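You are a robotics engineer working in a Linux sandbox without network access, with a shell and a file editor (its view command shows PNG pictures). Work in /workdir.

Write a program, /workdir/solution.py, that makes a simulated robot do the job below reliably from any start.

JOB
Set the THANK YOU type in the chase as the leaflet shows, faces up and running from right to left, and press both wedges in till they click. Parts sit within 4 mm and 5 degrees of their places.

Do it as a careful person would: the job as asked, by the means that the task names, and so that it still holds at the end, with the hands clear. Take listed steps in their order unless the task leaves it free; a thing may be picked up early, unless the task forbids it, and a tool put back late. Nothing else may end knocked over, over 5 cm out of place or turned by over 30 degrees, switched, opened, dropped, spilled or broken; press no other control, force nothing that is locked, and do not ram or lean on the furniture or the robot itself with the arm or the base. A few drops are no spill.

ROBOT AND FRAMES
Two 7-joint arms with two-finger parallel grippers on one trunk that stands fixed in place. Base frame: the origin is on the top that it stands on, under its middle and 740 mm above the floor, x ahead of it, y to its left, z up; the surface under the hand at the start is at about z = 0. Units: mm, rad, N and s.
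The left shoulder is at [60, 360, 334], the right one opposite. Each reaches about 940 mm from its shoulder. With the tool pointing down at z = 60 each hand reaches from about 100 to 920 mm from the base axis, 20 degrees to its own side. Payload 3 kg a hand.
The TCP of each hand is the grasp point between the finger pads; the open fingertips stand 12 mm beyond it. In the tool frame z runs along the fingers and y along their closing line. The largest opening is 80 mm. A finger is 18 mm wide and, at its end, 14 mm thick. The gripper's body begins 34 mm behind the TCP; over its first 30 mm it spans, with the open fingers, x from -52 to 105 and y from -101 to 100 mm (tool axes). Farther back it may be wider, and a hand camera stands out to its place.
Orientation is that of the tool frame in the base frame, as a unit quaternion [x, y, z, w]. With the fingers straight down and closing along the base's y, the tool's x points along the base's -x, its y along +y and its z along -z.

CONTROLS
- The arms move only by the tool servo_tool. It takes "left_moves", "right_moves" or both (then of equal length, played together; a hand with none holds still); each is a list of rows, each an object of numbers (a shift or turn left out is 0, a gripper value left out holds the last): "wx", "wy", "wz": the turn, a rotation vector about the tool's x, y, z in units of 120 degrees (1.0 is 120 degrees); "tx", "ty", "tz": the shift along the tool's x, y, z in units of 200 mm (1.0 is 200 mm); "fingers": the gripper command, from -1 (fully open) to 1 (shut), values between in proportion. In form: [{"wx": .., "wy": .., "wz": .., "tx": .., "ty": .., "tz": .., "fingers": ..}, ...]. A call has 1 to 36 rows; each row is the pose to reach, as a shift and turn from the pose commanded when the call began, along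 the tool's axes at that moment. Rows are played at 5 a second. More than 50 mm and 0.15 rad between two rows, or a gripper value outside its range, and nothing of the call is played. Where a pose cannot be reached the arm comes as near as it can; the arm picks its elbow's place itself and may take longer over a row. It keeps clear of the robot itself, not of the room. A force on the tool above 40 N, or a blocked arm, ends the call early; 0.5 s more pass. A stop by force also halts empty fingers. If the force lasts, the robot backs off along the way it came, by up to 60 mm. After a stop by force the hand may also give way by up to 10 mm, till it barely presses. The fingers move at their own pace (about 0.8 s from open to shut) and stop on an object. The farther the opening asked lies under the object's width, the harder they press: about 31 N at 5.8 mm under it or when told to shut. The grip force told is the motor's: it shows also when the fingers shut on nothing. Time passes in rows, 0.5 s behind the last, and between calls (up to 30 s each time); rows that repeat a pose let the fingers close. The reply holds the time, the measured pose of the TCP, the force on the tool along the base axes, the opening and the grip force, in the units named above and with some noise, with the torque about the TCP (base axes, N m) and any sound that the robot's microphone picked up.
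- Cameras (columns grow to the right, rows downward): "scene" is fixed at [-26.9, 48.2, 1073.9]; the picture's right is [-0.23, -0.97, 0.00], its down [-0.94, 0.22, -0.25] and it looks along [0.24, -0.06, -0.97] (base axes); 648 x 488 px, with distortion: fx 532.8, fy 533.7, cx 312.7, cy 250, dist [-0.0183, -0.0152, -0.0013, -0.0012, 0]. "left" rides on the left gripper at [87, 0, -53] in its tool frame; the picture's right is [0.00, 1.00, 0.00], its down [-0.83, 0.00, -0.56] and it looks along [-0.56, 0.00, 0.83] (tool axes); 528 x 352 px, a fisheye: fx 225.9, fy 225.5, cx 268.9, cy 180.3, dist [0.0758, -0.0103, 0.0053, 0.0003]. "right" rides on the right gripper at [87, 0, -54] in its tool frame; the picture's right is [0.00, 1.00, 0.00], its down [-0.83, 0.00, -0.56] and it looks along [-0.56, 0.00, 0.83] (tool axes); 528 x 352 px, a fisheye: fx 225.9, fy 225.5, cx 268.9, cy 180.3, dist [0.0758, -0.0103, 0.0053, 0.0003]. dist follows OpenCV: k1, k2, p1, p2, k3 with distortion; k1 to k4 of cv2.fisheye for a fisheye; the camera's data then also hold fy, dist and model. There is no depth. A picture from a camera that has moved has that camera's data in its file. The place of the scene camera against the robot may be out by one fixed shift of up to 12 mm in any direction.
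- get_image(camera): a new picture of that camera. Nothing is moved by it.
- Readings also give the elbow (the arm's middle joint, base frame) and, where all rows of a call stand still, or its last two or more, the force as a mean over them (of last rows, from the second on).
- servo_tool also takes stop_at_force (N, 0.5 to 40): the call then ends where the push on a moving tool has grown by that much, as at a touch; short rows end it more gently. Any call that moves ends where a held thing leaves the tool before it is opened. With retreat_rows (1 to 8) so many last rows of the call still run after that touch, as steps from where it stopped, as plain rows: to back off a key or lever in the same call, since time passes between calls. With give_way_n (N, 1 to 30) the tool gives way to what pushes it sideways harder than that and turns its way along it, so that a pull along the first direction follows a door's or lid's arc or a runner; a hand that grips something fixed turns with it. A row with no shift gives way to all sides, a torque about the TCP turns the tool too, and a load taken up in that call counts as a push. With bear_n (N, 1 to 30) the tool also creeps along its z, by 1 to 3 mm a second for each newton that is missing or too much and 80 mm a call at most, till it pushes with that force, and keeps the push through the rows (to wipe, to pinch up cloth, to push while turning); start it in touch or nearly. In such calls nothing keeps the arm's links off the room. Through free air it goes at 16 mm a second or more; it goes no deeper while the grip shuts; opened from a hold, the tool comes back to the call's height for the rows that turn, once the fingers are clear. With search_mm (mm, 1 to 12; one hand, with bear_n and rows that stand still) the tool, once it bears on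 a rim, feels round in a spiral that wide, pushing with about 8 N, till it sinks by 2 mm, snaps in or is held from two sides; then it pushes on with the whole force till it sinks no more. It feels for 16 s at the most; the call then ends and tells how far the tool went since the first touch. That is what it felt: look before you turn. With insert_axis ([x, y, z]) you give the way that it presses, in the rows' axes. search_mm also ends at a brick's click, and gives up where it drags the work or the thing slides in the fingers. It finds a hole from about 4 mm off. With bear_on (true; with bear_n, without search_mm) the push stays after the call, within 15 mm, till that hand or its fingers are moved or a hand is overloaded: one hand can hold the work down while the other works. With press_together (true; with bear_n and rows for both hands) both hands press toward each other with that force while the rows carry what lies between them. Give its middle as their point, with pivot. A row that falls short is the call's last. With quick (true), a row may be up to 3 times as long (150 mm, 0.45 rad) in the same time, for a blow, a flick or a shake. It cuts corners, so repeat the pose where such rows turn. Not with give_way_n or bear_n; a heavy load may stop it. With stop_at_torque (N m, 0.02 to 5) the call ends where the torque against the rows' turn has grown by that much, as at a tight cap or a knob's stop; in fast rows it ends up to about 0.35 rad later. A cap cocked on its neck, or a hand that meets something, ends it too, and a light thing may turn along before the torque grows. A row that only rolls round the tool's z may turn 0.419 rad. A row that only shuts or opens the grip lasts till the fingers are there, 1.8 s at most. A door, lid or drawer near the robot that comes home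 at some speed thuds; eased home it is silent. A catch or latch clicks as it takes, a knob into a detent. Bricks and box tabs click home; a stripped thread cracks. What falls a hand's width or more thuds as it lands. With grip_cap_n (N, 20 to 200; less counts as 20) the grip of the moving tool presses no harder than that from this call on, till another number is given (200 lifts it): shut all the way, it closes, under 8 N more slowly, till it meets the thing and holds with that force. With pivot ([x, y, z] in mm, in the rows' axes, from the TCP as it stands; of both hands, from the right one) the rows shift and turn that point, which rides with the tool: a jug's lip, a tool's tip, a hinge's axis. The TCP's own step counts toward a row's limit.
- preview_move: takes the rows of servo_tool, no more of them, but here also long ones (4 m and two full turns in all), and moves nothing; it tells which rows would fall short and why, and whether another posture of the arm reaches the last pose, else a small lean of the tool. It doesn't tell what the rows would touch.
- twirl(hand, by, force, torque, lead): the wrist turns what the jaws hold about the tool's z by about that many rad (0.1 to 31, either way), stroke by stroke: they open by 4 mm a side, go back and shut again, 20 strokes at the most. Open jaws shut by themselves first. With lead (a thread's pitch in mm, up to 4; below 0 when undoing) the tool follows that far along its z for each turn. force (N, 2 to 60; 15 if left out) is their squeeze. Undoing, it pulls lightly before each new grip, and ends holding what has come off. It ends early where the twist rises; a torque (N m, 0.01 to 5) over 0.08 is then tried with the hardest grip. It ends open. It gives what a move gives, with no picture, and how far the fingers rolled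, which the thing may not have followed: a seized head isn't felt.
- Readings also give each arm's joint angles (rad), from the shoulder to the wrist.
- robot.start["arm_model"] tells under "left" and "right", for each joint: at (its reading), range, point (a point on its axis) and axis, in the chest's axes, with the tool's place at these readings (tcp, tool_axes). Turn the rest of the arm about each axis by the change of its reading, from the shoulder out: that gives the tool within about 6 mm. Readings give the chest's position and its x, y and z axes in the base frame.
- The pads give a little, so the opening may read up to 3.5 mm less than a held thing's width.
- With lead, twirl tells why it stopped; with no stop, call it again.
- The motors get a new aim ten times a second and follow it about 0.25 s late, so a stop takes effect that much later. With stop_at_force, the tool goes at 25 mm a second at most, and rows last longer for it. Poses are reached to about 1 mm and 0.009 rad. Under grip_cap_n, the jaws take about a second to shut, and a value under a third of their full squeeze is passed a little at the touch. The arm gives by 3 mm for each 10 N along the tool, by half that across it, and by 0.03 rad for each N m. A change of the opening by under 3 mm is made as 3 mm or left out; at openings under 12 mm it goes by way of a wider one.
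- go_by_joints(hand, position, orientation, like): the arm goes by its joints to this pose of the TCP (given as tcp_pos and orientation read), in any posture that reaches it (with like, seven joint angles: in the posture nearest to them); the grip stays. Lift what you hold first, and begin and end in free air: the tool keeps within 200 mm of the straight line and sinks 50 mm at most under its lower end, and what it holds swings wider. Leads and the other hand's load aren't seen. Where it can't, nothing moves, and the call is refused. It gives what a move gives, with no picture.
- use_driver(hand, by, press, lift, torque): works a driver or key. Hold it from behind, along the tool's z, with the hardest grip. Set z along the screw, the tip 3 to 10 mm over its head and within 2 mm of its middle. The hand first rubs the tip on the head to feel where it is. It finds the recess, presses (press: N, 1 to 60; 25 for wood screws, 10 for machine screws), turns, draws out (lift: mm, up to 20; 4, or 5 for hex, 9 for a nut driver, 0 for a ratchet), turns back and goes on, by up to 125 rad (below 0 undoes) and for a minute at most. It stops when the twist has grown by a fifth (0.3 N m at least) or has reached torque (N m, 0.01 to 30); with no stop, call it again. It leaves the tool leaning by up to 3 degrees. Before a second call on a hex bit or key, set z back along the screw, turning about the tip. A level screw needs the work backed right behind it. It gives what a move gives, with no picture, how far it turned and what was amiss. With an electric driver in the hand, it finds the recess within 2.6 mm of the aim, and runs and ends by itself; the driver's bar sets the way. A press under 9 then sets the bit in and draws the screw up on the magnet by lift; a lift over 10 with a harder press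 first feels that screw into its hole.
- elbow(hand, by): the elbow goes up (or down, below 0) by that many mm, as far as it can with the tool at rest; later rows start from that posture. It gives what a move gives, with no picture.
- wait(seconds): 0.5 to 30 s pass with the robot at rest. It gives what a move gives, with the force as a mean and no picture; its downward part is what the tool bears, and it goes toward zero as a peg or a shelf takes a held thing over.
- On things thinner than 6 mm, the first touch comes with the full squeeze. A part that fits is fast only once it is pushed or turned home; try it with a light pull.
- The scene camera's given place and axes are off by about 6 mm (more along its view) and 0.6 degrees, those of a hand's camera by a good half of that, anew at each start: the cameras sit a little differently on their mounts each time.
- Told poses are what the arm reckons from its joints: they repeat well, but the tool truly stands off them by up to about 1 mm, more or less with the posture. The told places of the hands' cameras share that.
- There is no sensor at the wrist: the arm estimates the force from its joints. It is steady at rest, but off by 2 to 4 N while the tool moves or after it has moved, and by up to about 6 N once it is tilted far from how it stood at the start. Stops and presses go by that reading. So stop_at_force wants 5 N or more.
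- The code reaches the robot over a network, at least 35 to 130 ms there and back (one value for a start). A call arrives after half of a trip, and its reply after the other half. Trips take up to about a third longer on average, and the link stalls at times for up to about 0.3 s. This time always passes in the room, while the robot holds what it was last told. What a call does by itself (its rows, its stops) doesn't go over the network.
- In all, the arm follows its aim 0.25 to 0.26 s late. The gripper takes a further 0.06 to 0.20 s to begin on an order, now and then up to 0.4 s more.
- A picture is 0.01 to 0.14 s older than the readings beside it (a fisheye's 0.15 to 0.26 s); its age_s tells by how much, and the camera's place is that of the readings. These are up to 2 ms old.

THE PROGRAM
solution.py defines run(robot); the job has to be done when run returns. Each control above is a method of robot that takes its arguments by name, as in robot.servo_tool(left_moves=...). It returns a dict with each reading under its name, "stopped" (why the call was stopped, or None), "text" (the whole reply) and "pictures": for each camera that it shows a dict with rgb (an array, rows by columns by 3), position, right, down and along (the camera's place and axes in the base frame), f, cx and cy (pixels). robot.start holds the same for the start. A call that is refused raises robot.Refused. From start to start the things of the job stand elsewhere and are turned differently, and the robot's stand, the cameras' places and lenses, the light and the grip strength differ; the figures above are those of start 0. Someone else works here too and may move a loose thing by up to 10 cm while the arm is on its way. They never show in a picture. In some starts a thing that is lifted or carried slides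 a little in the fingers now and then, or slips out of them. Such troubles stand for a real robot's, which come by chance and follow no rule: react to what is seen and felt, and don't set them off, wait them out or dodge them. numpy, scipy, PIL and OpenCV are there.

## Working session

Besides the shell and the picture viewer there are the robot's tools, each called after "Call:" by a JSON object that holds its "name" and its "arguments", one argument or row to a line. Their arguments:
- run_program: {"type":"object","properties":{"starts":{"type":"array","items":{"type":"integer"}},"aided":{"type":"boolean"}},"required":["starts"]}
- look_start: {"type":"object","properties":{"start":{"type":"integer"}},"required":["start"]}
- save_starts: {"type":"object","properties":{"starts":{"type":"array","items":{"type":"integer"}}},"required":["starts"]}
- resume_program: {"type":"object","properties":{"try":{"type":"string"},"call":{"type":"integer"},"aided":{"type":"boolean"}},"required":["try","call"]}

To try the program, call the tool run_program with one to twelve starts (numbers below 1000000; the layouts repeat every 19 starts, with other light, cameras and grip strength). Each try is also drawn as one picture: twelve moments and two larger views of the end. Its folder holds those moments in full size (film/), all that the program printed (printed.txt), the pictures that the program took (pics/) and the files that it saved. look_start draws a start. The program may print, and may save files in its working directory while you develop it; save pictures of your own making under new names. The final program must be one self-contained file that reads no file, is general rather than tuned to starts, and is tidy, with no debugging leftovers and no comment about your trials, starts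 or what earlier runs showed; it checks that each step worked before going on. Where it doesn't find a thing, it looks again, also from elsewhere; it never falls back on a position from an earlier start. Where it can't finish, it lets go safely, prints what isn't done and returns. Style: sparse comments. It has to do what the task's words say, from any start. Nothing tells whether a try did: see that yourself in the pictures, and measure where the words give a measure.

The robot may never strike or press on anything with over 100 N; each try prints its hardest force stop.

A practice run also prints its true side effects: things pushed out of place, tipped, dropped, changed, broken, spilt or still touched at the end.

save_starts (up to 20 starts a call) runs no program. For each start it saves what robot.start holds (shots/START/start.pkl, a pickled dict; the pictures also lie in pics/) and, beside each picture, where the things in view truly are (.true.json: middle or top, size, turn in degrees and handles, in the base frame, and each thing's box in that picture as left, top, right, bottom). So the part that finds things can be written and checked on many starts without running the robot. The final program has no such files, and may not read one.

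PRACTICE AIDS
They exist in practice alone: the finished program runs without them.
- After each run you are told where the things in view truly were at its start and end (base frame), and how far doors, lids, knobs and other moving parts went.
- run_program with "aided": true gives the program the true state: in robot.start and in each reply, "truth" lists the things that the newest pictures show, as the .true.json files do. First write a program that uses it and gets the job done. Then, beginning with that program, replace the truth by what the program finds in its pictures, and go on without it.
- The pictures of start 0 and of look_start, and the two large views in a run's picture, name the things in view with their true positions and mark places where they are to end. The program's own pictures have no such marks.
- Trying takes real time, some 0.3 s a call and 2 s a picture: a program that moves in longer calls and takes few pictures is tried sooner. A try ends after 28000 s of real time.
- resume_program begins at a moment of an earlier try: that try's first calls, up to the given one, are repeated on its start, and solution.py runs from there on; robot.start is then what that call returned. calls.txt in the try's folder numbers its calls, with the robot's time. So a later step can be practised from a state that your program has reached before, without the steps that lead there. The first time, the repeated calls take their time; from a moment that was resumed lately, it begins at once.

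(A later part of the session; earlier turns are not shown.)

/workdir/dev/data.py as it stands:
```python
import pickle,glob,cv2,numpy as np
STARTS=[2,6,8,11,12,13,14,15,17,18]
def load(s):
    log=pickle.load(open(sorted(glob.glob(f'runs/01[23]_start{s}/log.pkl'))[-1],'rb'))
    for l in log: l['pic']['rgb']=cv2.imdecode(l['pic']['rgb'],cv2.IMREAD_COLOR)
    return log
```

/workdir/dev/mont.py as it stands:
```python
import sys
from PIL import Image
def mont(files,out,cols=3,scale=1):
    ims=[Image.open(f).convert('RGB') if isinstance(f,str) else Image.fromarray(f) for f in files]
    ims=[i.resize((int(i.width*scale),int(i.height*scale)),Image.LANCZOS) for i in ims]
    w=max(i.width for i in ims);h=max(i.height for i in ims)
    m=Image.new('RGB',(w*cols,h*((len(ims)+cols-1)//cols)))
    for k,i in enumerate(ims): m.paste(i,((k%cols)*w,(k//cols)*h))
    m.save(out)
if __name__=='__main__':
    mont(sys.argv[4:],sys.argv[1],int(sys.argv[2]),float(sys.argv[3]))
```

View /workdir/pics/a.png

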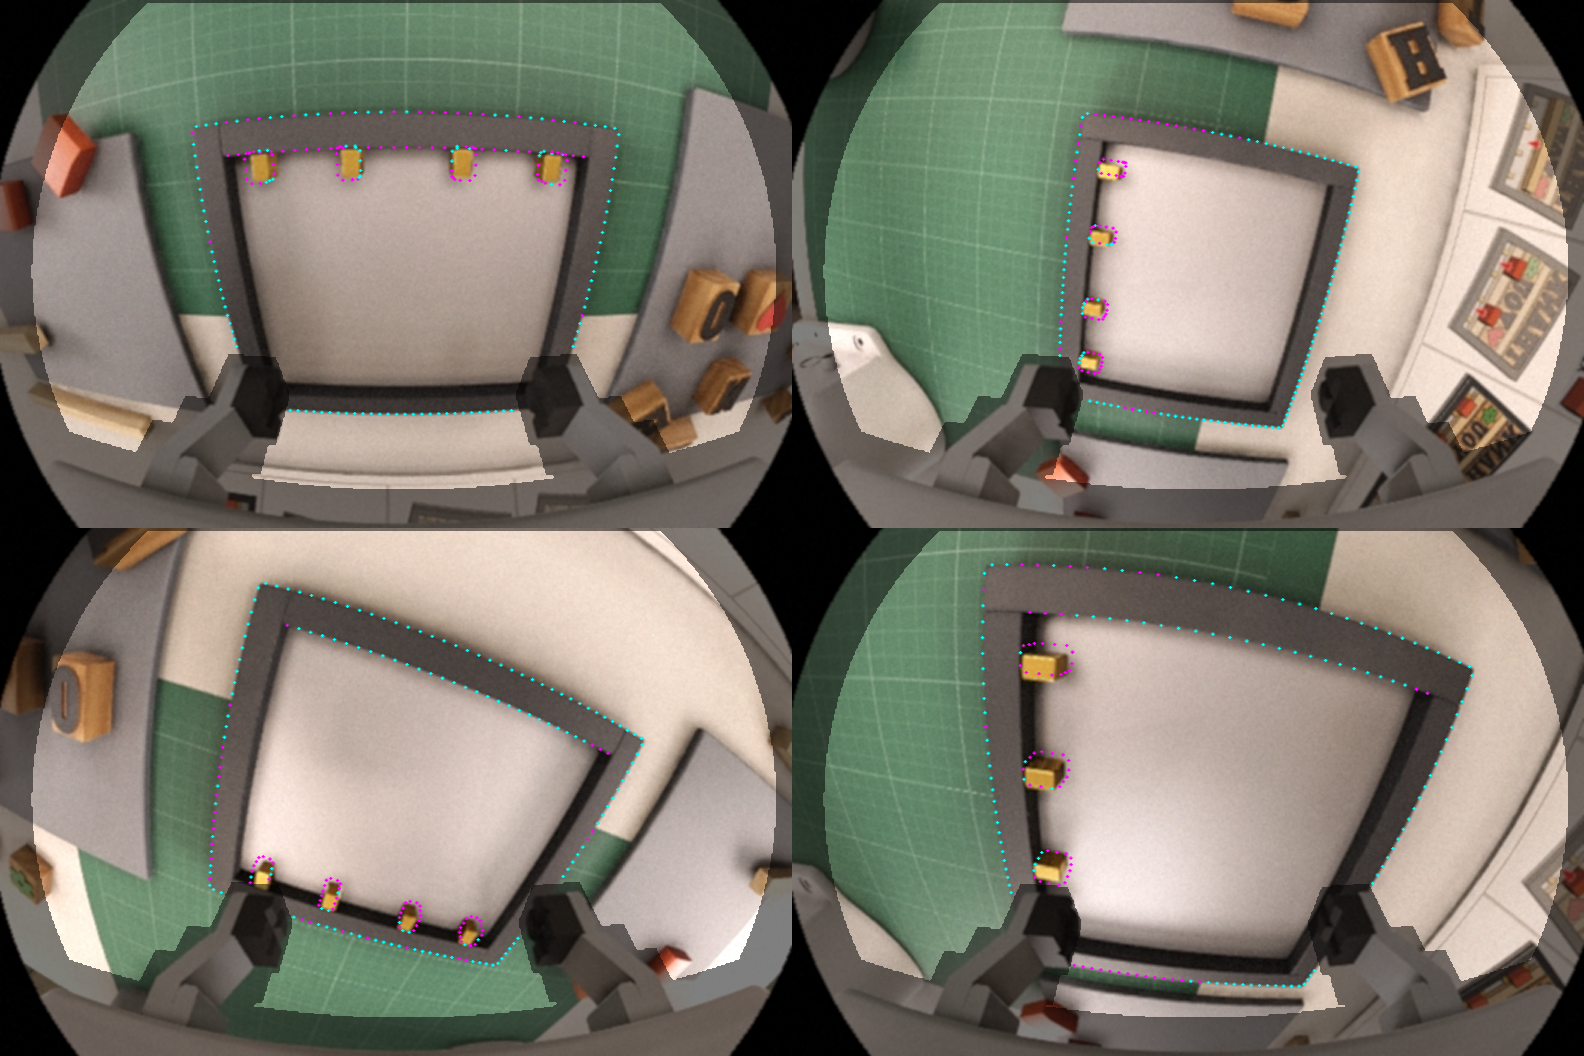

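```bash
cd /workdir; ls; ls dev; wc -l dev/p*.py; cat dev/p0_head.py dev/p1_arm.py
```

```text
dev
pics
runs
shots
solution.py
start0
tr.py
base0.py
base1.py
base2.py
cal.pkl
data.py
he0.npy
kin0.py
lib.py
mont.py
p0_head.py
p1_arm.py
p2_shapes.py
p3_vision.py
t1.py
t2.py
t3.py
t4.py
t5.py
vis0.py
x1.py
x2.py
x3.py
   81 dev/p0_head.py
  221 dev/p1_arm.py
   94 dev/p2_shapes.py
  213 dev/p3_vision.py
  609 total
"""Sets the THANK YOU type in the chase and locks it with the two wedges."""
import time
from functools import cached_property
from itertools import product

import cv2
import numpy as np
from scipy import fft, ndimage
from scipy.spatial import ConvexHull
from scipy.spatial.transform import Rotation

X, Y, Z = np.eye(3)


class Setback(Exception):
    """A step did not work; it may be tried again."""


# ---------------------------------------------------------------- geometry

def turn(axis, degrees):
    return Rotation.from_rotvec(np.radians(degrees) * np.asarray(axis, float)).as_matrix()


def unit(v):
    return v / np.maximum(np.linalg.norm(v, axis=-1, keepdims=True), 1e-9)


def angle_between(a, b):
    return np.degrees(np.arccos(np.clip(unit(a) @ unit(b), -1, 1)))


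class Pose:
    def __init__(self, p=(0, 0, 0), R=np.eye(3)):
        self.p, self.R = np.array(p, float), np.array(R, float)

    def __matmul__(self, other):
        return Pose(self(other.p), self.R @ other.R)

    def __call__(self, points):
        return np.asarray(points, float) @ self.R.T + self.p

    def __add__(self, shift):
        return Pose(self.p + shift, self.R)

    def inv(self):
        return Pose(-self.p @ self.R, self.R.T)

    def nudged(self, d):
        """Shifted by d[:3] (mm) and turned about its own origin by d[3:] (degrees), in outer axes."""
        return Pose(self.p + d[:3], turn(d[3:], 1) @ self.R)

    def offset_from(self, other):
        return np.r_[self.p - other.p, Rotation.from_matrix(self.R @ other.R.T).as_rotvec(degrees=True)]


def pointing_down(p, yaw=0, lean=0):
    """A tool pose; a positive lean raises the hand's camera."""
    return Pose(p, turn(Z, yaw) @ np.diag([-1.0, 1, -1]) @ turn(Y, lean))


def box(low, high, frame=Pose()):
    low, high = np.array(low, float), np.array(high, float)
    return frame @ Pose((low + high) / 2), np.abs(high - low) / 2


def box_gap(points, boxes):
    """The distance of each point from the nearest of the boxes, negative inside."""
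    gap = np.full(points.shape[:-1], 1e3)
    for pose, half in boxes:
        d = np.abs((points - pose.p) @ pose.R) - half
        gap = np.minimum(gap, np.linalg.norm(np.maximum(d, 0), axis=-1) + np.minimum(d.max(-1), 0))
    return gap


def box_skin(a_box, spacing):
    pose, half = a_box
    ticks = [np.linspace(-h, h, int(np.ceil(2 * h / spacing)) + 1) for h in half]
    grid = np.stack(np.meshgrid(*ticks), -1).reshape(-1, 3)
    return pose(grid[(np.abs(grid) > half - 1e-6).any(1)])



# ---------------------------------------------------------------- arms

TIP = 12.0
HAND = [box((-21, -102, -110), (21, 102, -34)), box((-52, -16, -82), (-21, 16, -43)),
        box((-13, -16, -27), (13, 16, 1), Pose((87, 0, -53), turn(Y, -34))), box((21, -6, -98), (80, 6, -68)),
        box((-44, -44, -200), (44, 44, -107))]
HAND_SKIN = np.vstack([box_skin(b, 14) for b in HAND])
HAND_HULL = np.vstack([box_skin(b, 36) for b in HAND] + [[x, y, TIP] for x in (-9, 9) for y in (-40, 0, 40)])
POST = [box((-70, -50, 0), (65, 50, 135)), box((-50, -28, 0), (15, 28, 1200))]
REALM = (680, 720, 560)
PARKED = np.array([0, -0.5, -0.6, 2.45, -0.3, 1.15, -0.4])


def finger_boxes(opening):
    h = opening / 2
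    return [box((-x, s * (h + y0), z0), (x, s * (h + y1), z1)) for s in (-1, 1)
            for x, y0, y1, z0, z1 in ((9, 0, 14, -6, TIP), (10, 3, 21, -16, -6), (11, 6, 27, -34, -16))]


def finger_skin(opening):
    return np.vstack([box_skin(b, 5) for b in finger_boxes(opening)])


class Arm:
    def __init__(self, robot, side):
        self.robot, self.side = robot, side
        start = robot.start
        model = start['arm_model'][side]
        chest = Pose(start['chest position'], np.array(start['chest axes']).T)
        self.rest, self.range = np.array(model['at']), np.array(model['range'])
        self.points, self.axes = chest(model['point']), unit(np.array(model['axis']) @ chest.R.T)
        tool_axes = Rotation.from_matrix(np.array(model['tool_axes']).T).as_matrix()
        self.rest_tool = chest @ Pose(model['tcp'], tool_axes)
        self.cross = np.array([np.cross(np.eye(3), a) for a in self.axes])
        self.shoulder = self.points[0]
        self.outward = np.sign(self.shoulder[1])
        self.mount = Pose()
        self.obstacles = list
        self.other = None
        self.rng = np.random.default_rng(0)
        self.read(start)
        self.aim = self.pose

    def read(self, reply):
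        self.reply = reply
        self.pose = Pose(reply[self.side + '_tcp_pos'],
                         Rotation.from_quat(reply[self.side + '_orientation']).as_matrix())
        self.q = np.array(reply[self.side + '_joint angles'])
        self.opening = reply[self.side + '_gripper_width']
        self.force = np.array(reply[self.side + '_wrist_force'])

    def forward(self, q):
        """For each row of joint angles: the tool's place and axes, and each joint's point and axis."""
        q = np.atleast_2d(q) - self.rest
        sin, cos = np.sin(q)[..., None, None], np.cos(q)[..., None, None]
        R, t = np.tile(np.eye(3), (len(q), 1, 1)), np.zeros((len(q), 3))
        points, axes = [], []
        for j, K in enumerate(self.cross):
            points.append(R @ self.points[j] + t)
            axes.append(R @ self.axes[j])
            R = R @ (np.eye(3) + sin[:, j] * K + (1 - cos[:, j]) * (K @ K))
            t = points[-1] - R @ self.points[j]
        return R @ self.rest_tool.p + t, R @ self.rest_tool.R, np.stack(points, 1), np.stack(axes, 1)

    def tool(self, q):
        p, R, _, _ = self.forward(q)
        return Pose(p[0], R[0])

    def inverse(self, pose, q, rounds=25):
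        for _ in range(rounds):
            p, R, points, axes = self.forward(q)
            error = np.hstack([(pose.p - p) / 300, Rotation.from_matrix(pose.R @ R.transpose(0, 2, 1)).as_rotvec()])
            J = np.concatenate([np.cross(axes, p[:, None] - points) / 300, axes], 2)
            step = (J @ np.linalg.solve(J.transpose(0, 2, 1) @ J + 5e-4 * np.eye(6), error[..., None]))[..., 0]
            step /= np.maximum(1, np.abs(step).max(1) / 0.5)[:, None]
            q = np.clip(q + step, self.range[:, 0] + 0.04, self.range[:, 1] - 0.04)
        return q, np.linalg.norm(error, axis=1) < 2e-3

    def links(self, q):
        """Balls that cover the arm from the shoulder to the wrist: their middles and radii."""
        p, R, P, A = self.forward(q)
        forearm = A[:, 4] * np.sign(np.sum(A[:, 4] * (P[:, 4] - P[:, 3]), 1))[:, None]
        balls = [(P[:, 1] + s * A[:, 1], 58) for s in (-70, 70)]
        balls += [(P[:, 1] + s * (P[:, 2] - P[:, 1]), 58) for s in (0.3, 0.55, 0.8)]
        balls += [(P[:, 3] + s * A[:, 3], 60) for s in (-55, 55)]
        balls += [(P[:, 4] - s * forearm, 58) for s in (300, 230, 160, 90)]
        balls += [(P[:, 4] + s * A[:, 5], 52) for s in (-70, 0, 70)]
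        balls += [(p - 215 * R[:, :, 2], 55)]
        return np.stack([b[0] for b in balls], 1), np.array([b[1] for b in balls])

    def column_gap(self, points, foot, shaft):
        height = points[..., 2]
        radius = np.interp(height, [125, 165], [foot, shaft]) - np.maximum(height - self.shoulder[2], 0)
        return np.linalg.norm(points[..., :2] - self.shoulder[:2], axis=-1) - radius

    def room(self, q, other_q):
        """The least gap of arm and hand to the surroundings, to the other arm and to the arm's own upper part."""
        p, R, _, _ = self.forward(q)
        balls, radii = self.links(q)
        hand = HAND_HULL @ R.transpose(0, 2, 1) + p[:, None]
        points, sizes = np.concatenate([balls[:, 2:], hand], 1), np.r_[radii[2:], np.zeros(len(HAND_HULL))]
        far, far_radii = self.other.links(other_q)
        far, far_radii = np.vstack([far[0], self.other.tool(other_q)(-50 * Z)]), np.r_[far_radii, 115]
        fore = slice(9, None)
        return np.min([
            (box_gap(points, self.obstacles()) - sizes).min(1),
            (self.other.column_gap(points, 110, 66) - sizes).min(1),
            (np.linalg.norm(points[:, :, None] - far, axis=-1) - sizes[:, None] - far_radii).min((1, 2)) - 20,
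            (np.linalg.norm(points[:, fore, None] - balls[:, None, :5], axis=-1) - sizes[fore, None]).min((1, 2)) - 58,
            (self.column_gap(points[:, fore], 86, 62) - sizes[fore]).min(1)], 0)

    def postures(self, poses):
        """Joint angles for the first pose from which the others follow smoothly, best first, and their costs."""
        low, high = self.range.T
        bearing = np.arctan2(*(poses[0].p - self.shoulder)[1::-1]) * self.axes[0, 2]
        usual = np.array([[bearing - q3, 0.2, q3, 2.4, q5, 0.4, q7] for q3, q5, q7 in
                          product((-1.3, -0.6, 0, 0.6, 1.3), (-1, 0, 1), (-2.8, -0.8, 1.2))])
        seeds = np.vstack([self.q, usual, self.q + self.rng.normal(0, 0.4, (10, 7))])
        q, ok = self.inverse(poses[0], np.clip(seeds, low, high))
        track = [q[ok & (np.abs(q[:, 4]) < 1.7)]]
        for pose in poses[1:]:
            if not len(track[0]):
                break
            q, ok = self.inverse(pose, track[-1], 8)
            ok &= np.abs(q - track[-1]).max(1) < 0.9
            track = [t[ok] for t in track + [q]]
        q = track[0]
        if not len(q):
            return q, np.zeros(0)
        margin = np.min([np.minimum(t - low, high - t).min(1) for t in track], 0)
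        room = np.min([self.room(t, PARKED) for t in (track[0], track[-1])], 0)
        cost = (25 * np.maximum(0.3 - margin, 0) ** 2 + 0.05 * np.maximum(20 - room, 0) + 0.4 * np.abs(q[:, 2])
                + 0.6 * np.abs(q[:, 4]) + np.maximum(0.3 - q[:, 5], 0))
        order = [i for i in np.argsort(cost + 0.15 * np.abs(q - self.q).sum(1)) if room[i] > 2]
        return q[order], cost[order]

    def way_is_free(self, route):
        path = np.vstack([np.linspace(a, b, int(np.abs(b - a).max() / 0.08) + 3)
                          for a, b in zip([self.q, *route], route)])
        p, R, _, _ = self.forward(path)
        low = (HAND_HULL @ R.transpose(0, 2, 1) + p[:, None])[..., 2].min(1)
        if low.min() < min(100, low[0] - 4, low[-1] - 4) or R[:, 2, 2].max() > 0 or (np.abs(p) > REALM).any():
            return False
        room = self.room(path, self.other.q)
        return room.min() > min(20, room[0] - 3, room[-1] - 3)

    def raised(self, q, height):
        up, ok = self.inverse(self.tool(q) + height * Z, q[None], 12)
        return up[0] if ok[0] else q

    def routes(self, goal):
        yield [goal]
        for height in (50, 130):
            yield [self.raised((self.q + goal) / 2, height), goal]
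            yield [self.raised(self.q, height), self.raised(goal, height), goal]
        for _ in range(40):
            via = (self.q + goal) / 2 + self.rng.normal(0, [0.3, 0.3, 0.3, 0.4, 0.5, 0.4, 0.3])
            via = np.clip(via, self.range[:, 0] + 0.15, self.range[:, 1] - 0.15)
            yield [via, goal]
            yield [self.raised(self.q, 70), via, self.raised(goal, 70), goal]

    def swing(self, q, pose):
        self.read(self.robot.go_by_joints(hand=self.side, position=pose.p.tolist(), like=q.tolist(),
                                          orientation=Rotation.from_matrix(pose.R).as_quat().tolist()))
        self.aim = self.pose if self.reply['stopped'] else pose
        if np.abs(self.q - q).max() > 0.25: print('other posture', self.q.round(2), q.round(2))  # DEBUG
        if self.reply['stopped']:
            raise Setback(self.reply['stopped'])

    def travel(self, pose, goals):
        refusals = 0
        for goal in goals:
            for route in filter(self.way_is_free, self.routes(goal)):
                try:
                    for q in route:
                        self.swing(q, pose if q is route[-1] else self.tool(q))
                    return
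                except self.robot.Refused as refusal:
                    print('refused', self.side, self.q.round(2), q.round(2), self.pose.p, self.tool(q).p.round(), str(refusal)[-40:])  # DEBUG
                    refusals += 1
                    if refusals % 2 == 0:
                        break
            if refusals >= 4:
                break
        raise Setback('no free way for the %s arm' % self.side)

    def park(self):
        if np.abs(self.q - PARKED).max() > 0.3:
            self.travel(self.tool(PARKED), [PARKED] * 2)

    def go(self, pose, then=()):
        """Travels through free air to a pose, in a posture that also suits the poses that follow."""
        self.other.park()
        self.travel(pose, self.postures([pose, *then])[0][:5])

    def rows(self, poses, step=40, hold=0):
        rows, last = [], self.aim
        for pose in poses:
            d = pose.offset_from(last)
            count = int(max(np.linalg.norm(d[:3]) / step, np.linalg.norm(d[3:]) / 7) + 1)
            for i in range(1, count + 1):
                rel = self.aim.inv() @ last.nudged(d * i / count)
                values = np.r_[rel.p / 200, Rotation.from_matrix(rel.R).as_rotvec(degrees=True) / 120]
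                rows.append(dict(zip(('tx', 'ty', 'tz', 'wx', 'wy', 'wz'), values.tolist())))
            last = pose
        return rows + rows[-1:] * hold

    def move(self, *poses, step=40, hold=0, opening=None, **options):
        """Straight moves through the poses; returns whether they ran to their end."""
        rows = self.rows(poses, step, hold)
        if opening is not None:
            rows = [dict(row, fingers=float(np.clip(1 - opening / 40, -1, 1))) for row in rows]
        self.read(self.robot.servo_tool(**{self.side + '_moves': rows}, **options))
        stopped = self.reply['stopped'] or any('out of reach' in key for key in self.reply)
        self.aim = self.pose if stopped else poses[-1]
        return not stopped

    def grip(self, opening):
        self.move(self.aim, opening=opening)
```

```bash
cd /workdir; cat dev/p2_shapes.py dev/p3_vision.py
```

```text
# ---------------------------------------------------------------- shapes

WOOD, PALE, RED, ROSE, LEAF, INK, BRASS, DARK, LIGHT, MAT = range(10)
FLOOR, RIM, INNER, OUTER = 7.0, 19.0, (67.0, 78.5), (81.0, 92.5)
GUIDES, GUIDE_WIDTH, GUIDE_LENGTH = (-64, -24, 24, 64), 8, 13


class Shape:
    """A model in the axes that it has in the chase: outline points for fitting, coloured spots for scoring."""

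    def __init__(self, name, size, symmetries=()):
        self.name, self.size = name, np.array(size, float)
        self.symmetries = [np.eye(3)] + [turn(axis, 180) for axis in symmetries]
        self.boxes = [box(-self.size / 2, self.size / 2)]
        self.edges, self.spots = np.zeros((0, 13)), np.zeros((0, 8))

    def outline(self, corners, normal, beyond, colour, spacing):
        """The sides of a face, anticlockwise about its normal; each counts where the face beyond it is unseen."""
        for a, b, other in zip(corners, np.roll(corners, -1, 0), np.broadcast_to(beyond, corners.shape)):
            count = round(np.linalg.norm(b - a) / spacing)
            rows = [np.r_[a + (b - a) * (i + 0.5) / count, unit(b - a), normal, other, colour] for i in range(count)]
            self.edges = np.vstack([self.edges, *rows])

    def paint(self, corners, normal, colour, spacing):
        """Spreads spots over a convex face."""
        u = unit(corners[1] - corners[0])
        axes = np.array([u, np.cross(normal, u)])
        flat = (corners - corners[0]) @ axes.T
        low, span = flat.min(0), np.ptp(flat, axis=0)
        counts = np.maximum(np.round(span / spacing), 1)
        grid = low + (np.array(list(product(*map(np.arange, counts)))) + 0.5) * span / counts
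        grid = grid[[cv2.pointPolygonTest(np.float32(flat), tuple(g), False) > 0 for g in grid]]
        tail = np.tile(np.r_[normal, np.prod(span / counts), colour], (len(grid), 1))
        self.spots = np.vstack([self.spots, np.hstack([corners[0] + grid @ axes, tail])])

    def prism(self, profile, y0, y1, colour, spacing):
        """A convex body whose (x, z) profile runs anticlockwise as seen from -y."""
        near, far = (np.array([(x, y, z) for x, z in profile], float) for y in (y0, y1))
        normals = np.cross(Y, unit(np.roll(near, -1, 0) - near))
        faces = [(near, -Y, normals), (far[::-1], Y, np.roll(normals[::-1], -1, 0))]
        for i, normal in enumerate(normals):
            j = (i + 1) % len(near)
            faces.append((np.array([near[i], far[i], far[j], near[j]]), normal, [normals[i - 1], Y, normals[j], -Y]))
        for corners, normal, beyond in faces:
            self.outline(corners, normal, beyond, colour, spacing)
            self.paint(corners, normal, colour, spacing)
        return self


def rectangle(x0, x1, z0, z1):
    return [(x0, z0), (x1, z0), (x1, z1), (x0, z1)]


def level(points, z):
    return np.array([(x, y, z) for x, y in points], float)


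def type_block(name, width, colour, glyph, symmetries=()):
    shape = Shape(name, (40, width, 23), symmetries).prism(rectangle(-20, 20, -11.5, 9.5), -width / 2, width / 2, WOOD, 3)
    shape.spots = shape.spots[shape.spots[:, 5] < 0.5]
    shape.paint(level(rectangle(-20, 20, -width / 2, width / 2), 9.5), Z, WOOD, 1.5)
    rings = [np.array(ring.split(), np.float32).reshape(-1, 2) / 10 for ring in glyph.split('/') if ring]
    for ring in rings:
        shape.outline(level(ring, 11.5), Z, -Z, colour, 1.6)
    for spot in shape.spots:
        if spot[5] > 0.5 and sum(cv2.pointPolygonTest(ring, tuple(spot[:2]), False) > 0 for ring in rings) % 2:
            spot[[2, 7]] = 11.5, colour
    return shape


def chase_shape():
    """Its origin lies on the table under its middle."""
    (a, b), (A, B) = INNER, OUTER
    shape = Shape('chase', (2 * A, 2 * B, RIM)).prism(rectangle(-A, A, 0, RIM - 0.5), -B, B, DARK, 5)
    shape.edges = shape.edges[shape.edges[:, 2] > RIM - 1]
    shape.spots = shape.spots[shape.spots[:, 5] > 0.5]
    shape.spots[(np.abs(shape.spots[:, :2]) < INNER).all(1), 6:] = 8, LIGHT
    shape.outline(level(rectangle(-a, a, -b, b)[::-1], RIM - 0.5), Z, [-Y, -X, Y, X], DARK, 5)
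    shape.boxes = [box((-A, -B, 0), (A, B, FLOOR))]
    for s in (-1, 1):
        shape.boxes += [box((s * a, -B, 0), (s * A, B, RIM)), box((-A, s * b, 0), (A, s * B, RIM))]
    for y in GUIDES:
        low, high = (-a, y - GUIDE_WIDTH / 2, FLOOR), (GUIDE_LENGTH - a, y + GUIDE_WIDTH / 2, RIM)
        shape.boxes.append(box(low, high))
        shape.prism(rectangle(low[0], high[0], FLOOR, RIM), low[1], high[1], BRASS, 4)
    return shape


BAR = Shape('bar', (18, 155, 15), (X, Y, Z)).prism(rectangle(-9, 9, -7.5, 7.5), -77.5, 77.5, PALE, 4)
WEDGE = Shape('wedge', (16, 30, 34), (Z,)).prism(
    [(-6, -17), (6, -17), (8, -8), (8, 15.5), (6.5, 17), (-6.5, 17), (-8, 15.5), (-8, -8)], -15, 15, RED, 2)
CHASE = chase_shape()


# ---------------------------------------------------------------- vision

def ramp(x, zero, one):
    return np.clip((x - zero) / (one - zero), 0, 1)


def colour_maps(rgb):
    """How well each pixel fits each colour, after balancing on the table's white."""
    log = np.log(cv2.GaussianBlur(rgb, (0, 0), 0.6) + 6)
    u, v = log[..., 0] - log[..., 1], log[..., 1] - log[..., 2]
    grey = (np.abs(u) < 0.22) & (np.abs(v) < 0.22) & (rgb.max(-1) < 250) & (rgb.min(-1) > 25)
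    white = grey & (log[..., 1] >= np.percentile(log[..., 1][grey], 55))
    u, v = u - np.median(u[white]), v - np.median(v[white])
    hue, tint = np.degrees(np.arctan2(v, u)), np.hypot(u, v)
    light = np.exp(log.max(-1) - np.median(log.max(-1)[white]))

    def band(low, high):
        return ramp(hue, low - 4, low + 4) * ramp(hue, high + 4, high - 4)

    return np.stack([
        band(45, 85) * ramp(tint, 0.14, 0.28), band(45, 90) * ramp(tint, 0.08, 0.14) * ramp(tint, 0.5, 0.38),
        band(12, 47) * ramp(tint, 0.22, 0.4), band(-20, 18) * ramp(tint, 0.25, 0.45),
        band(100, 145) * ramp(tint, 0.15, 0.3), ramp(tint, 0.36, 0.2) * ramp(light, 0.85, 0.6),
        band(66, 92) * ramp(tint, 0.4, 0.65), ramp(light, 0.65, 0.35) * ramp(tint, 0.35, 0.15),
        ramp(light, 0.45, 0.65) * ramp(tint, 0.2, 0.1), band(143, 176) * ramp(tint, 0.2, 0.35)], -1), light


def sample(image, uv):
    flat = np.float32(uv).reshape(-1, uv.shape[-2], 2)
    return cv2.remap(image, flat, None, cv2.INTER_LINEAR).reshape(uv.shape[:-1] + image.shape[2:])


def hidden(points, eye, boxes):
    """Whether a box stands between the eye and each point."""
    blocked = np.zeros(points.shape[:-1], bool)
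    for pose, half in boxes:
        start, run = (eye - pose.p) @ pose.R, (points - eye) @ pose.R + 1e-9
        a, b = (0.7 - half - start) / run, (half - 0.7 - start) / run
        enter, leave = np.minimum(a, b).max(-1), np.maximum(a, b).min(-1)
        blocked |= (enter < leave) & (enter < 0.995) & (leave > 0)
    return blocked


class View:
    """A picture of a hand's camera; mount is how the camera truly sits against its told place."""

    def __init__(self, picture, tool, opening, mount):
        self.picture, self.tool = picture, tool
        axes = np.array([picture['right'], picture['down'], picture['along']]).T
        self.told = Pose(picture['position'], Rotation.from_matrix(axes).as_matrix())
        self.eye = self.told @ mount
        self.rgb = np.float32(picture['rgb'])
        maps, self.light = colour_maps(self.rgb)
        self.maps = [np.ascontiguousarray(maps[..., i], np.float32) for i in range(maps.shape[-1])]
        v, u = np.indices(self.light.shape)
        self.clear = np.float32((np.hypot(u - picture['cx'], v - picture['cy']) < 250)
                                & (v < 328 - (u - picture['cx']) ** 2 / 1300))
        for finger in finger_boxes(opening):
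            outline = cv2.convexHull(np.int32(self.project(tool(box_skin(finger, 50))).round()))
            cv2.fillConvexPoly(self.clear, outline, 0)
        self.clear = cv2.erode(self.clear, np.ones((5, 5)), borderValue=0)

    def project(self, points):
        q, c = (points - self.eye.p) @ self.eye.R, self.picture
        r = np.hypot(q[..., 0], q[..., 1]) + 1e-9
        t = np.minimum(np.arctan2(r, q[..., 2]), 1.5)
        scale = t * np.polyval([*c['dist'][3::-1], 1], t * t) / r
        return q[..., :2] * scale[..., None] * [c['f'], c['fy']] + [c['cx'], c['cy']]

    def sees(self, points, cover=()):
        return (sample(self.clear, self.project(points)) > 0.9) & ~hidden(points, self.eye.p, cover)

    def spots(self, shape, pose, cover=()):
        """The shape's spots that face the camera: their places, colours and areas as seen."""
        points = pose(shape.spots[:, :3])
        facing = np.sum(unit(self.eye.p - points) * (shape.spots[:, 3:6] @ pose.R.T), 1)
        seen = (facing > 0.05) & self.sees(points, cover)
        return points[seen], shape.spots[seen, 7].astype(int), (shape.spots[:, 6] * facing)[seen]

    def edges(self, shape, pose, reach, cover=()):
        """Finds the outline within reach (px): points, pixels per mm of their shift, offsets and strengths."""
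        points = pose(shape.edges[:, :3])
        along, normal, beyond = (shape.edges[:, i:i + 3] @ pose.R.T for i in (3, 6, 9))
        sight = unit(self.eye.p - points)
        use = (np.sum(sight * normal, 1) > 0) & (np.sum(sight * beyond, 1) <= 0)
        if use.any():
            use[use] = self.sees(points[use], cover)
        if not use.any():
            return np.zeros((0, 3)), np.zeros((0, 3)), np.zeros(0), np.zeros(0)
        points, along, colours = points[use], along[use], shape.edges[use, 12].astype(int)
        uv = self.project(points)
        slope = (self.project(points[:, None] + 0.1 * np.eye(3)) - uv[:, None]) / 0.1
        outward = unit(np.einsum('nij,ni->nj', slope, along))[:, ::-1] * [-1, 1]
        steps = np.arange(-reach - 2, reach + 2.01, 0.5)
        line = uv[:, None] + steps[:, None] * outward[:, None]
        rgb, fits = sample(self.rgb, line), np.zeros(line.shape[:2])
        for colour in set(colours):
            fits[colours == colour] = sample(self.maps[colour], line[colours == colour])
        gate = np.maximum(fits[:, :-6] - fits[:, 6:], 0) * sample(self.clear, line)[:, 3:-3]
        change = np.linalg.norm(rgb[:, 4:-2] - rgb[:, 2:-4], axis=-1)
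        peak = (change[:, 1:-1] >= change[:, :-2]) & (change[:, 1:-1] > change[:, 2:])
        merit = peak * (np.sqrt(change) * gate)[:, 1:-1] / (1 + (steps[4:-4] / reach) ** 2)
        rows, best = np.arange(len(points)), merit.argmax(1) + 1
        a, b, c = (change[rows, best + k] for k in (-1, 0, 1))
        offset = steps[best + 3] + np.clip(0.25 * (a - c) / np.minimum(a - 2 * b + c, -1e-6), -0.3, 0.3)
        strength = (merit.max(1) > 0) * ramp(gate[rows, best], 0.05, 0.4) * ramp(b, 3, 10)
        return points, np.einsum('nij,nj->ni', slope, outward), offset, strength


def motion_columns(points, slopes, centre):
    return np.hstack([slopes, np.radians(np.cross(points - centre, slopes))])


def solve(columns, offsets, strengths, scale, stiffness, pull=0):
    """A least-squares step that pays little heed to stray offsets."""
    weights = strengths
    for _ in range(4):
        step = np.linalg.solve((columns.T * weights) @ columns + np.diag(stiffness),
                               (columns.T * weights) @ offsets + stiffness * pull)
        weights = strengths / (1 + ((offsets - columns @ step) / scale) ** 2) ** 1.5
    return step


LOOSE, FLAT = np.array([30, 30, 10, 15, 15, 30]), np.array([30, 30, 0.01, 0.01, 0.01, 30])


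def fit(shape, pose, views, cover=(), reaches=(7, 5, 3, 2, 1.5), doubt=LOOSE):
    """Moves the pose till the outline lies on the pictures' edges; doubt is how far off it may be (mm, degrees)."""
    first = pose
    for reach in reaches:
        points, slopes, offsets, strengths = map(np.concatenate, zip(*(v.edges(shape, pose, reach, cover) for v in views)))
        step = solve(motion_columns(points, slopes, pose.p), offsets, strengths, reach / 3, (reach / 2 / doubt) ** 2,
                     first.offset_from(pose))
        pose = pose.nudged(step)
    return pose


def judge(shape, pose, views, cover=()):
    """The area (mm2) that the pose explains, its share of the area in sight, and the share of the outline found."""
    gain = area = found = length = seen = 0
    for view in views:
        points, colours, areas = view.spots(shape, pose, cover)
        if len(points):
            uv = view.project(points)
            fits = np.choose(colours, [sample(m, uv) for m in view.maps])
            gain, area, seen = gain + areas @ (2 * fits - 1), area + areas.sum(), seen + 1
        _, _, offsets, strengths = view.edges(shape, pose, 2, cover)
        found, length = found + strengths @ ramp(np.abs(offsets), 1.4, 0.4), length + len(offsets)
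    return gain / len(views), gain / max(area, 1), found / max(length, 1)


def sweep(poses_by_shape, views, centre, radius, pitch, floors, cover=()):
    """Tries each shape and turn at all places near the centre and on all floors; the best places, best first."""
    trials = [(shape, R) for shape, turns in poses_by_shape for R in turns]
    extent = max(np.linalg.norm(shape.size) for shape, _ in trials)
    n = fft.next_fast_len(int((2 * radius + 1.25 * extent) / pitch))
    ticks = (np.arange(n) - n // 2) * pitch
    grid = np.stack([*np.meshgrid(ticks + centre[0], ticks + centre[1], indexing='ij'), np.zeros((n, n))], -1)
    spectra = np.zeros((len(floors), len(trials), n, n // 2 + 1), np.complex64)
    for view in views:
        sight = unit(view.eye.p - centre)
        planes = [grid + (floor + 15) * Z for floor in floors]
        pixels, seen = [view.project(p) for p in planes], [view.sees(p, cover) for p in planes]
        scene, row = {}, 0
        for shape, turns in poses_by_shape:
            turns = np.array(turns)
            points = shape.spots[:, :3] @ turns.transpose(0, 2, 1)
            points[..., 2] += np.array([rest_height(shape, R) for R in turns])[:, None] - 15
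            cells = np.round((points[..., :2] - points[..., 2:] * sight[:2] / sight[2]) / pitch).astype(int) % n
            cells = (np.arange(len(turns))[:, None] * n + cells[..., 0]) * n + cells[..., 1]
            areas = shape.spots[:, 6] * np.maximum((sight @ turns) @ shape.spots[:, 3:6].T, 0)
            for colour in set(shape.spots[:, 7].astype(int)):
                if colour not in scene:
                    scene[colour] = fft.rfft2(np.float32([(2 * sample(view.maps[colour], uv) - 1) * s
                                                          for uv, s in zip(pixels, seen)]))
                own = shape.spots[:, 7] == colour
                stamps = np.bincount(cells[:, own].ravel(), areas[:, own].ravel(), len(turns) * n * n)
                spectra[:, row:row + len(turns)] += scene[colour][:, None] * fft.rfft2(np.float32(stamps).reshape(-1, n, n)).conj()
            row += len(turns)
    near = np.hypot(*np.meshgrid(ticks, ticks)) <= radius
    scores = fft.irfft2(spectra, (n, n))[:, :, near].transpose(1, 0, 2).reshape(len(trials), -1) / len(views)
    results = []
    for (shape, R), score in zip(trials, scores):
        floor, place = divmod(score.argmax(), near.sum())
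        results.append((score.max(), shape, Pose(grid[near][place] + (floors[floor] + rest_height(shape, R)) * Z, R)))
    return sorted(results, key=lambda r: -r[0])


def rest_height(shape, R):
    return 0 if shape is CHASE else np.abs(R[2]) @ shape.size / 2


def calibrate(views, chase):
    """Fits the camera's mount and the chase's place together, from pictures taken at several turns of the hand."""
    mount = np.zeros(6)
    doubt = np.r_[FLAT, 5, 5, 9, 0.7, 0.7, 0.7]
    for reach in (14, 10, 7, 5, 3, 2, 2, 1.5, 1.5):
        rows = []
        for view in views:
            points, slopes, offsets, strengths = view.edges(CHASE, chase, reach, placed(CHASE, chase))
            own = motion_columns((points - view.eye.p) @ view.told.R, slopes @ view.told.R, 0)
            rows.append((np.hstack([motion_columns(points, slopes, chase.p), -own]), offsets, strengths))
        step = solve(*map(np.concatenate, zip(*rows)), reach / 3, (reach / 2 / doubt) ** 2, np.r_[np.zeros(6), -mount])
        chase, mount = chase.nudged(step[:6]), mount + step[6:]
        for view in views:
            view.eye = view.told @ Pose().nudged(mount)
    return Pose().nudged(mount), chase


def placed(shape, pose):
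    return [(pose @ frame, half) for frame, half in shape.boxes]
```

```bash
cd /workdir; cat dev/lib.py; echo ------; cat dev/t5.py; echo ------; cat dev/x2.py
```

```text
import sys,os,pickle; sys.path.insert(0,'dev')
exec(''.join(open(f'dev/{f}.py').read() for f in ('p0_head','p1_arm','p2_shapes','p3_vision')))
from data import load,STARTS
from mont import mont
np.set_printoptions(precision=2,suppress=True,linewidth=200)
def view(l,mount=Pose()): return View(l['pic'],Pose(*l['tool']),l['opening'],mount)
def truth_of(log,name): return [t for l in log for t in l['truth'] if name in t['name']]
def draw(v,items,scale=2,crop=None):
    im=cv2.resize(v.picture['rgb'],None,fx=scale,fy=scale,interpolation=cv2.INTER_CUBIC).copy()
    im[cv2.resize(v.clear,None,fx=scale,fy=scale)<.5]//=2
    for shape,pose in items:
        P,g,o,s=v.edges(shape,pose,2)
        for (x,y),k,oo in zip((v.project(P)+.5)*scale-.5,s,o): cv2.circle(im,(int(x*8),int(y*8)),8,(0,255,255) if k>.3 and abs(oo)<1 else (255,0,255),-1,cv2.LINE_AA,3)
    if crop:
        c=((v.project(items[0][1].p)+.5)*scale).astype(int); im=np.pad(im,((crop,crop),(crop,crop),(0,0))); c=c.clip(0,np.array(im.shape[1::-1])-2*crop); im=im[c[1]:c[1]+2*crop,c[0]:c[0]+2*crop]
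    return im
------
exec(open('dev/lib.py').read())
cal={}; ims=[]
for s in STARTS:
    log=load(s); t0=time.time()
    V=[view(l) for l in log if l['tag']=='first']
    r=sweep([(CHASE,[turn(Z,a) for a in range(-180,180,6)])],V,np.array([340,-70,0]),300,5,[0])
    ch=fit(CHASE,r[0][2],V,doubt=FLAT)
    print(s,truth_of(log,'chase')[0]['centre'],int(r[0][0]),ch.offset_from(Pose()),np.array(judge(CHASE,ch,V)),'%.1fs'%(time.time()-t0))
    for side in ('right','left'):
        V=[view(l) for l in log if l['tag']=='chase' and l['side']==side]
        m,c=calibrate(V,ch); cal[s,side]=(m.p,m.R,c.p,c.R)
        print('    ',side,m.offset_from(Pose()),c.offset_from(Pose())[[0,1,5]],np.array(judge(CHASE,c,V,placed(CHASE,c))))
    if s==12: ims=[draw(v,[(CHASE,c)],1.5) for v in V]
pickle.dump(cal,open('dev/cal.pkl','wb')); mont(ims,'pics/a.png',2,1)
------

import pickle
class Camera: pass
np.set_printoptions(precision=2, suppress=True, linewidth=200)
def find(robot, name, k=0):
    return [t for t in robot.start['truth'] if t['name'].startswith(name)][k]
def run(robot):
    L, R = Arm(robot, 'left'), Arm(robot, 'right')
    L.other, R.other = R, L
    obs = POST + [box((-2000, -2000, -100), (2000, 2000, 8))]
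    L.obstacles = R.obstacles = lambda: obs
    log = []; truth = {}
    def note(rep):
        for t in rep.get('truth', []):
            if not any(n == t['name'] and np.linalg.norm(np.subtract(c, t['centre'])) < 4 for n, c in truth): truth[(t['name'], tuple(t['centre']))] = t
    note(robot.start)
    def snap(a, tag):
        time.sleep(0.4)
        rep = robot.get_image(camera=a.side); note(rep)
        pic = dict(rep['pictures'][a.side]); pic['rgb'] = cv2.imencode('.png', pic['rgb'])[1]
        log.append(dict(tag=tag, side=a.side, pic=pic, truth=rep.get('truth'), tool=(a.pose.p, a.pose.R), q=a.q, opening=a.opening))
    try:
        for a in (L, R): a.move(Pose([400, a.pose.p[1], 330], a.pose.R))
        for y in (60, -200):
            R.go(pointing_down([380, y, 290], 0, 10)); snap(R, 'first')
        lf = [t for t in truth.values() if 'leaflet' in t['name']][0]
        ch = [t for t in truth.values() if 'chase' in t['name']][0]
        fr = Pose(np.array(lf['centre']) * [1, 1, 0], turn(Z, lf['yaw'] + 90))
        obs.append(box((0, -210, 0), (60, 210, 297), fr @ Pose((-96, 0, 0), turn(Y, 27))))
        c = np.array(ch['centre']) * [1, 1, 0]
        for a in (R, L):
            for yaw, h, lean in ((0, 90, 10), (80, 130, 20), (160, 90, 10), (80, 60, 5)):
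                try: a.go(pointing_down(c + [0, 0, h], -a.outward * yaw, lean)); snap(a, 'chase')
                except Setback as e: print('chase', yaw, e)
            for i, y in enumerate((0, 150, 300, 450)):
                for x in (330, 440)[::1 - 2 * (i % 2)]:
                    try: a.go(pointing_down([x, y * a.outward, 190], 0, 18)); snap(a, 'survey')
                    except Setback as e: print('survey', x, y, e)
        cur = L
        for t in sorted(truth.values(), key=lambda t: -t['centre'][1]):
            if 'type' in t['name'] or 'board' in t['name']: continue
            done = []; bad = set(); info = []
            for attempt in range(6):
                if len(done) >= (3 if 'wedge' in t['name'] else 2): break
                cands = []
                for a in (L, R):
                    for lean in (0, 20, 40):
                        for k, side in product(range(8), (0, -70, 70)):
                            if (a.side, lean, k, side) in bad: continue
                            P = pointing_down(t['centre'], t['yaw'] + 45 * k, lean) @ Pose((0, side, -72))
                            prior = abs(side) / 70 + lean / 40 + 0.3 * (k % 2) + 0.6 * (a is not cur) + 0.002 * angle_between(P.R[:, 0], a.pose.R[:, 0])
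                            prior += sum(max(0, 90 - np.linalg.norm(P((87, 0, -53)) - d((87, 0, -53)))) / 25 + 0.5 * abs(P.R[:2, 1] @ d.R[:2, 1]) for d in done)
                            cands.append((prior, a, P, (a.side, lean, k, side)))
                best = None
                for prior, a, P, key in sorted(cands, key=lambda c: c[0]):
                    if best and prior > best[0]: break
                    q, cost = a.postures([P])
                    if len(q) and (not best or prior + cost.min() < best[0]): best = (prior + cost.min(), a, P, key)
                if not best: print('unreachable'); break
                _, cur, P, key = best; bad.add(key); info.append((*key, round(float(best[0]), 1)))
                try: cur.go(P); snap(cur, t['name'] + str(t['centre'])); done.append(P)
                except Setback as e: print(e)
            if max(i[4] for i in info) > 4 or len(info) > len(done): print(t['name'][:10], t['centre'], info)
        L.park(); R.park()
    finally:
        pickle.dump(log, open('log.pkl', 'wb'))
        print('time', L.reply['time'], R.reply['time'])
```

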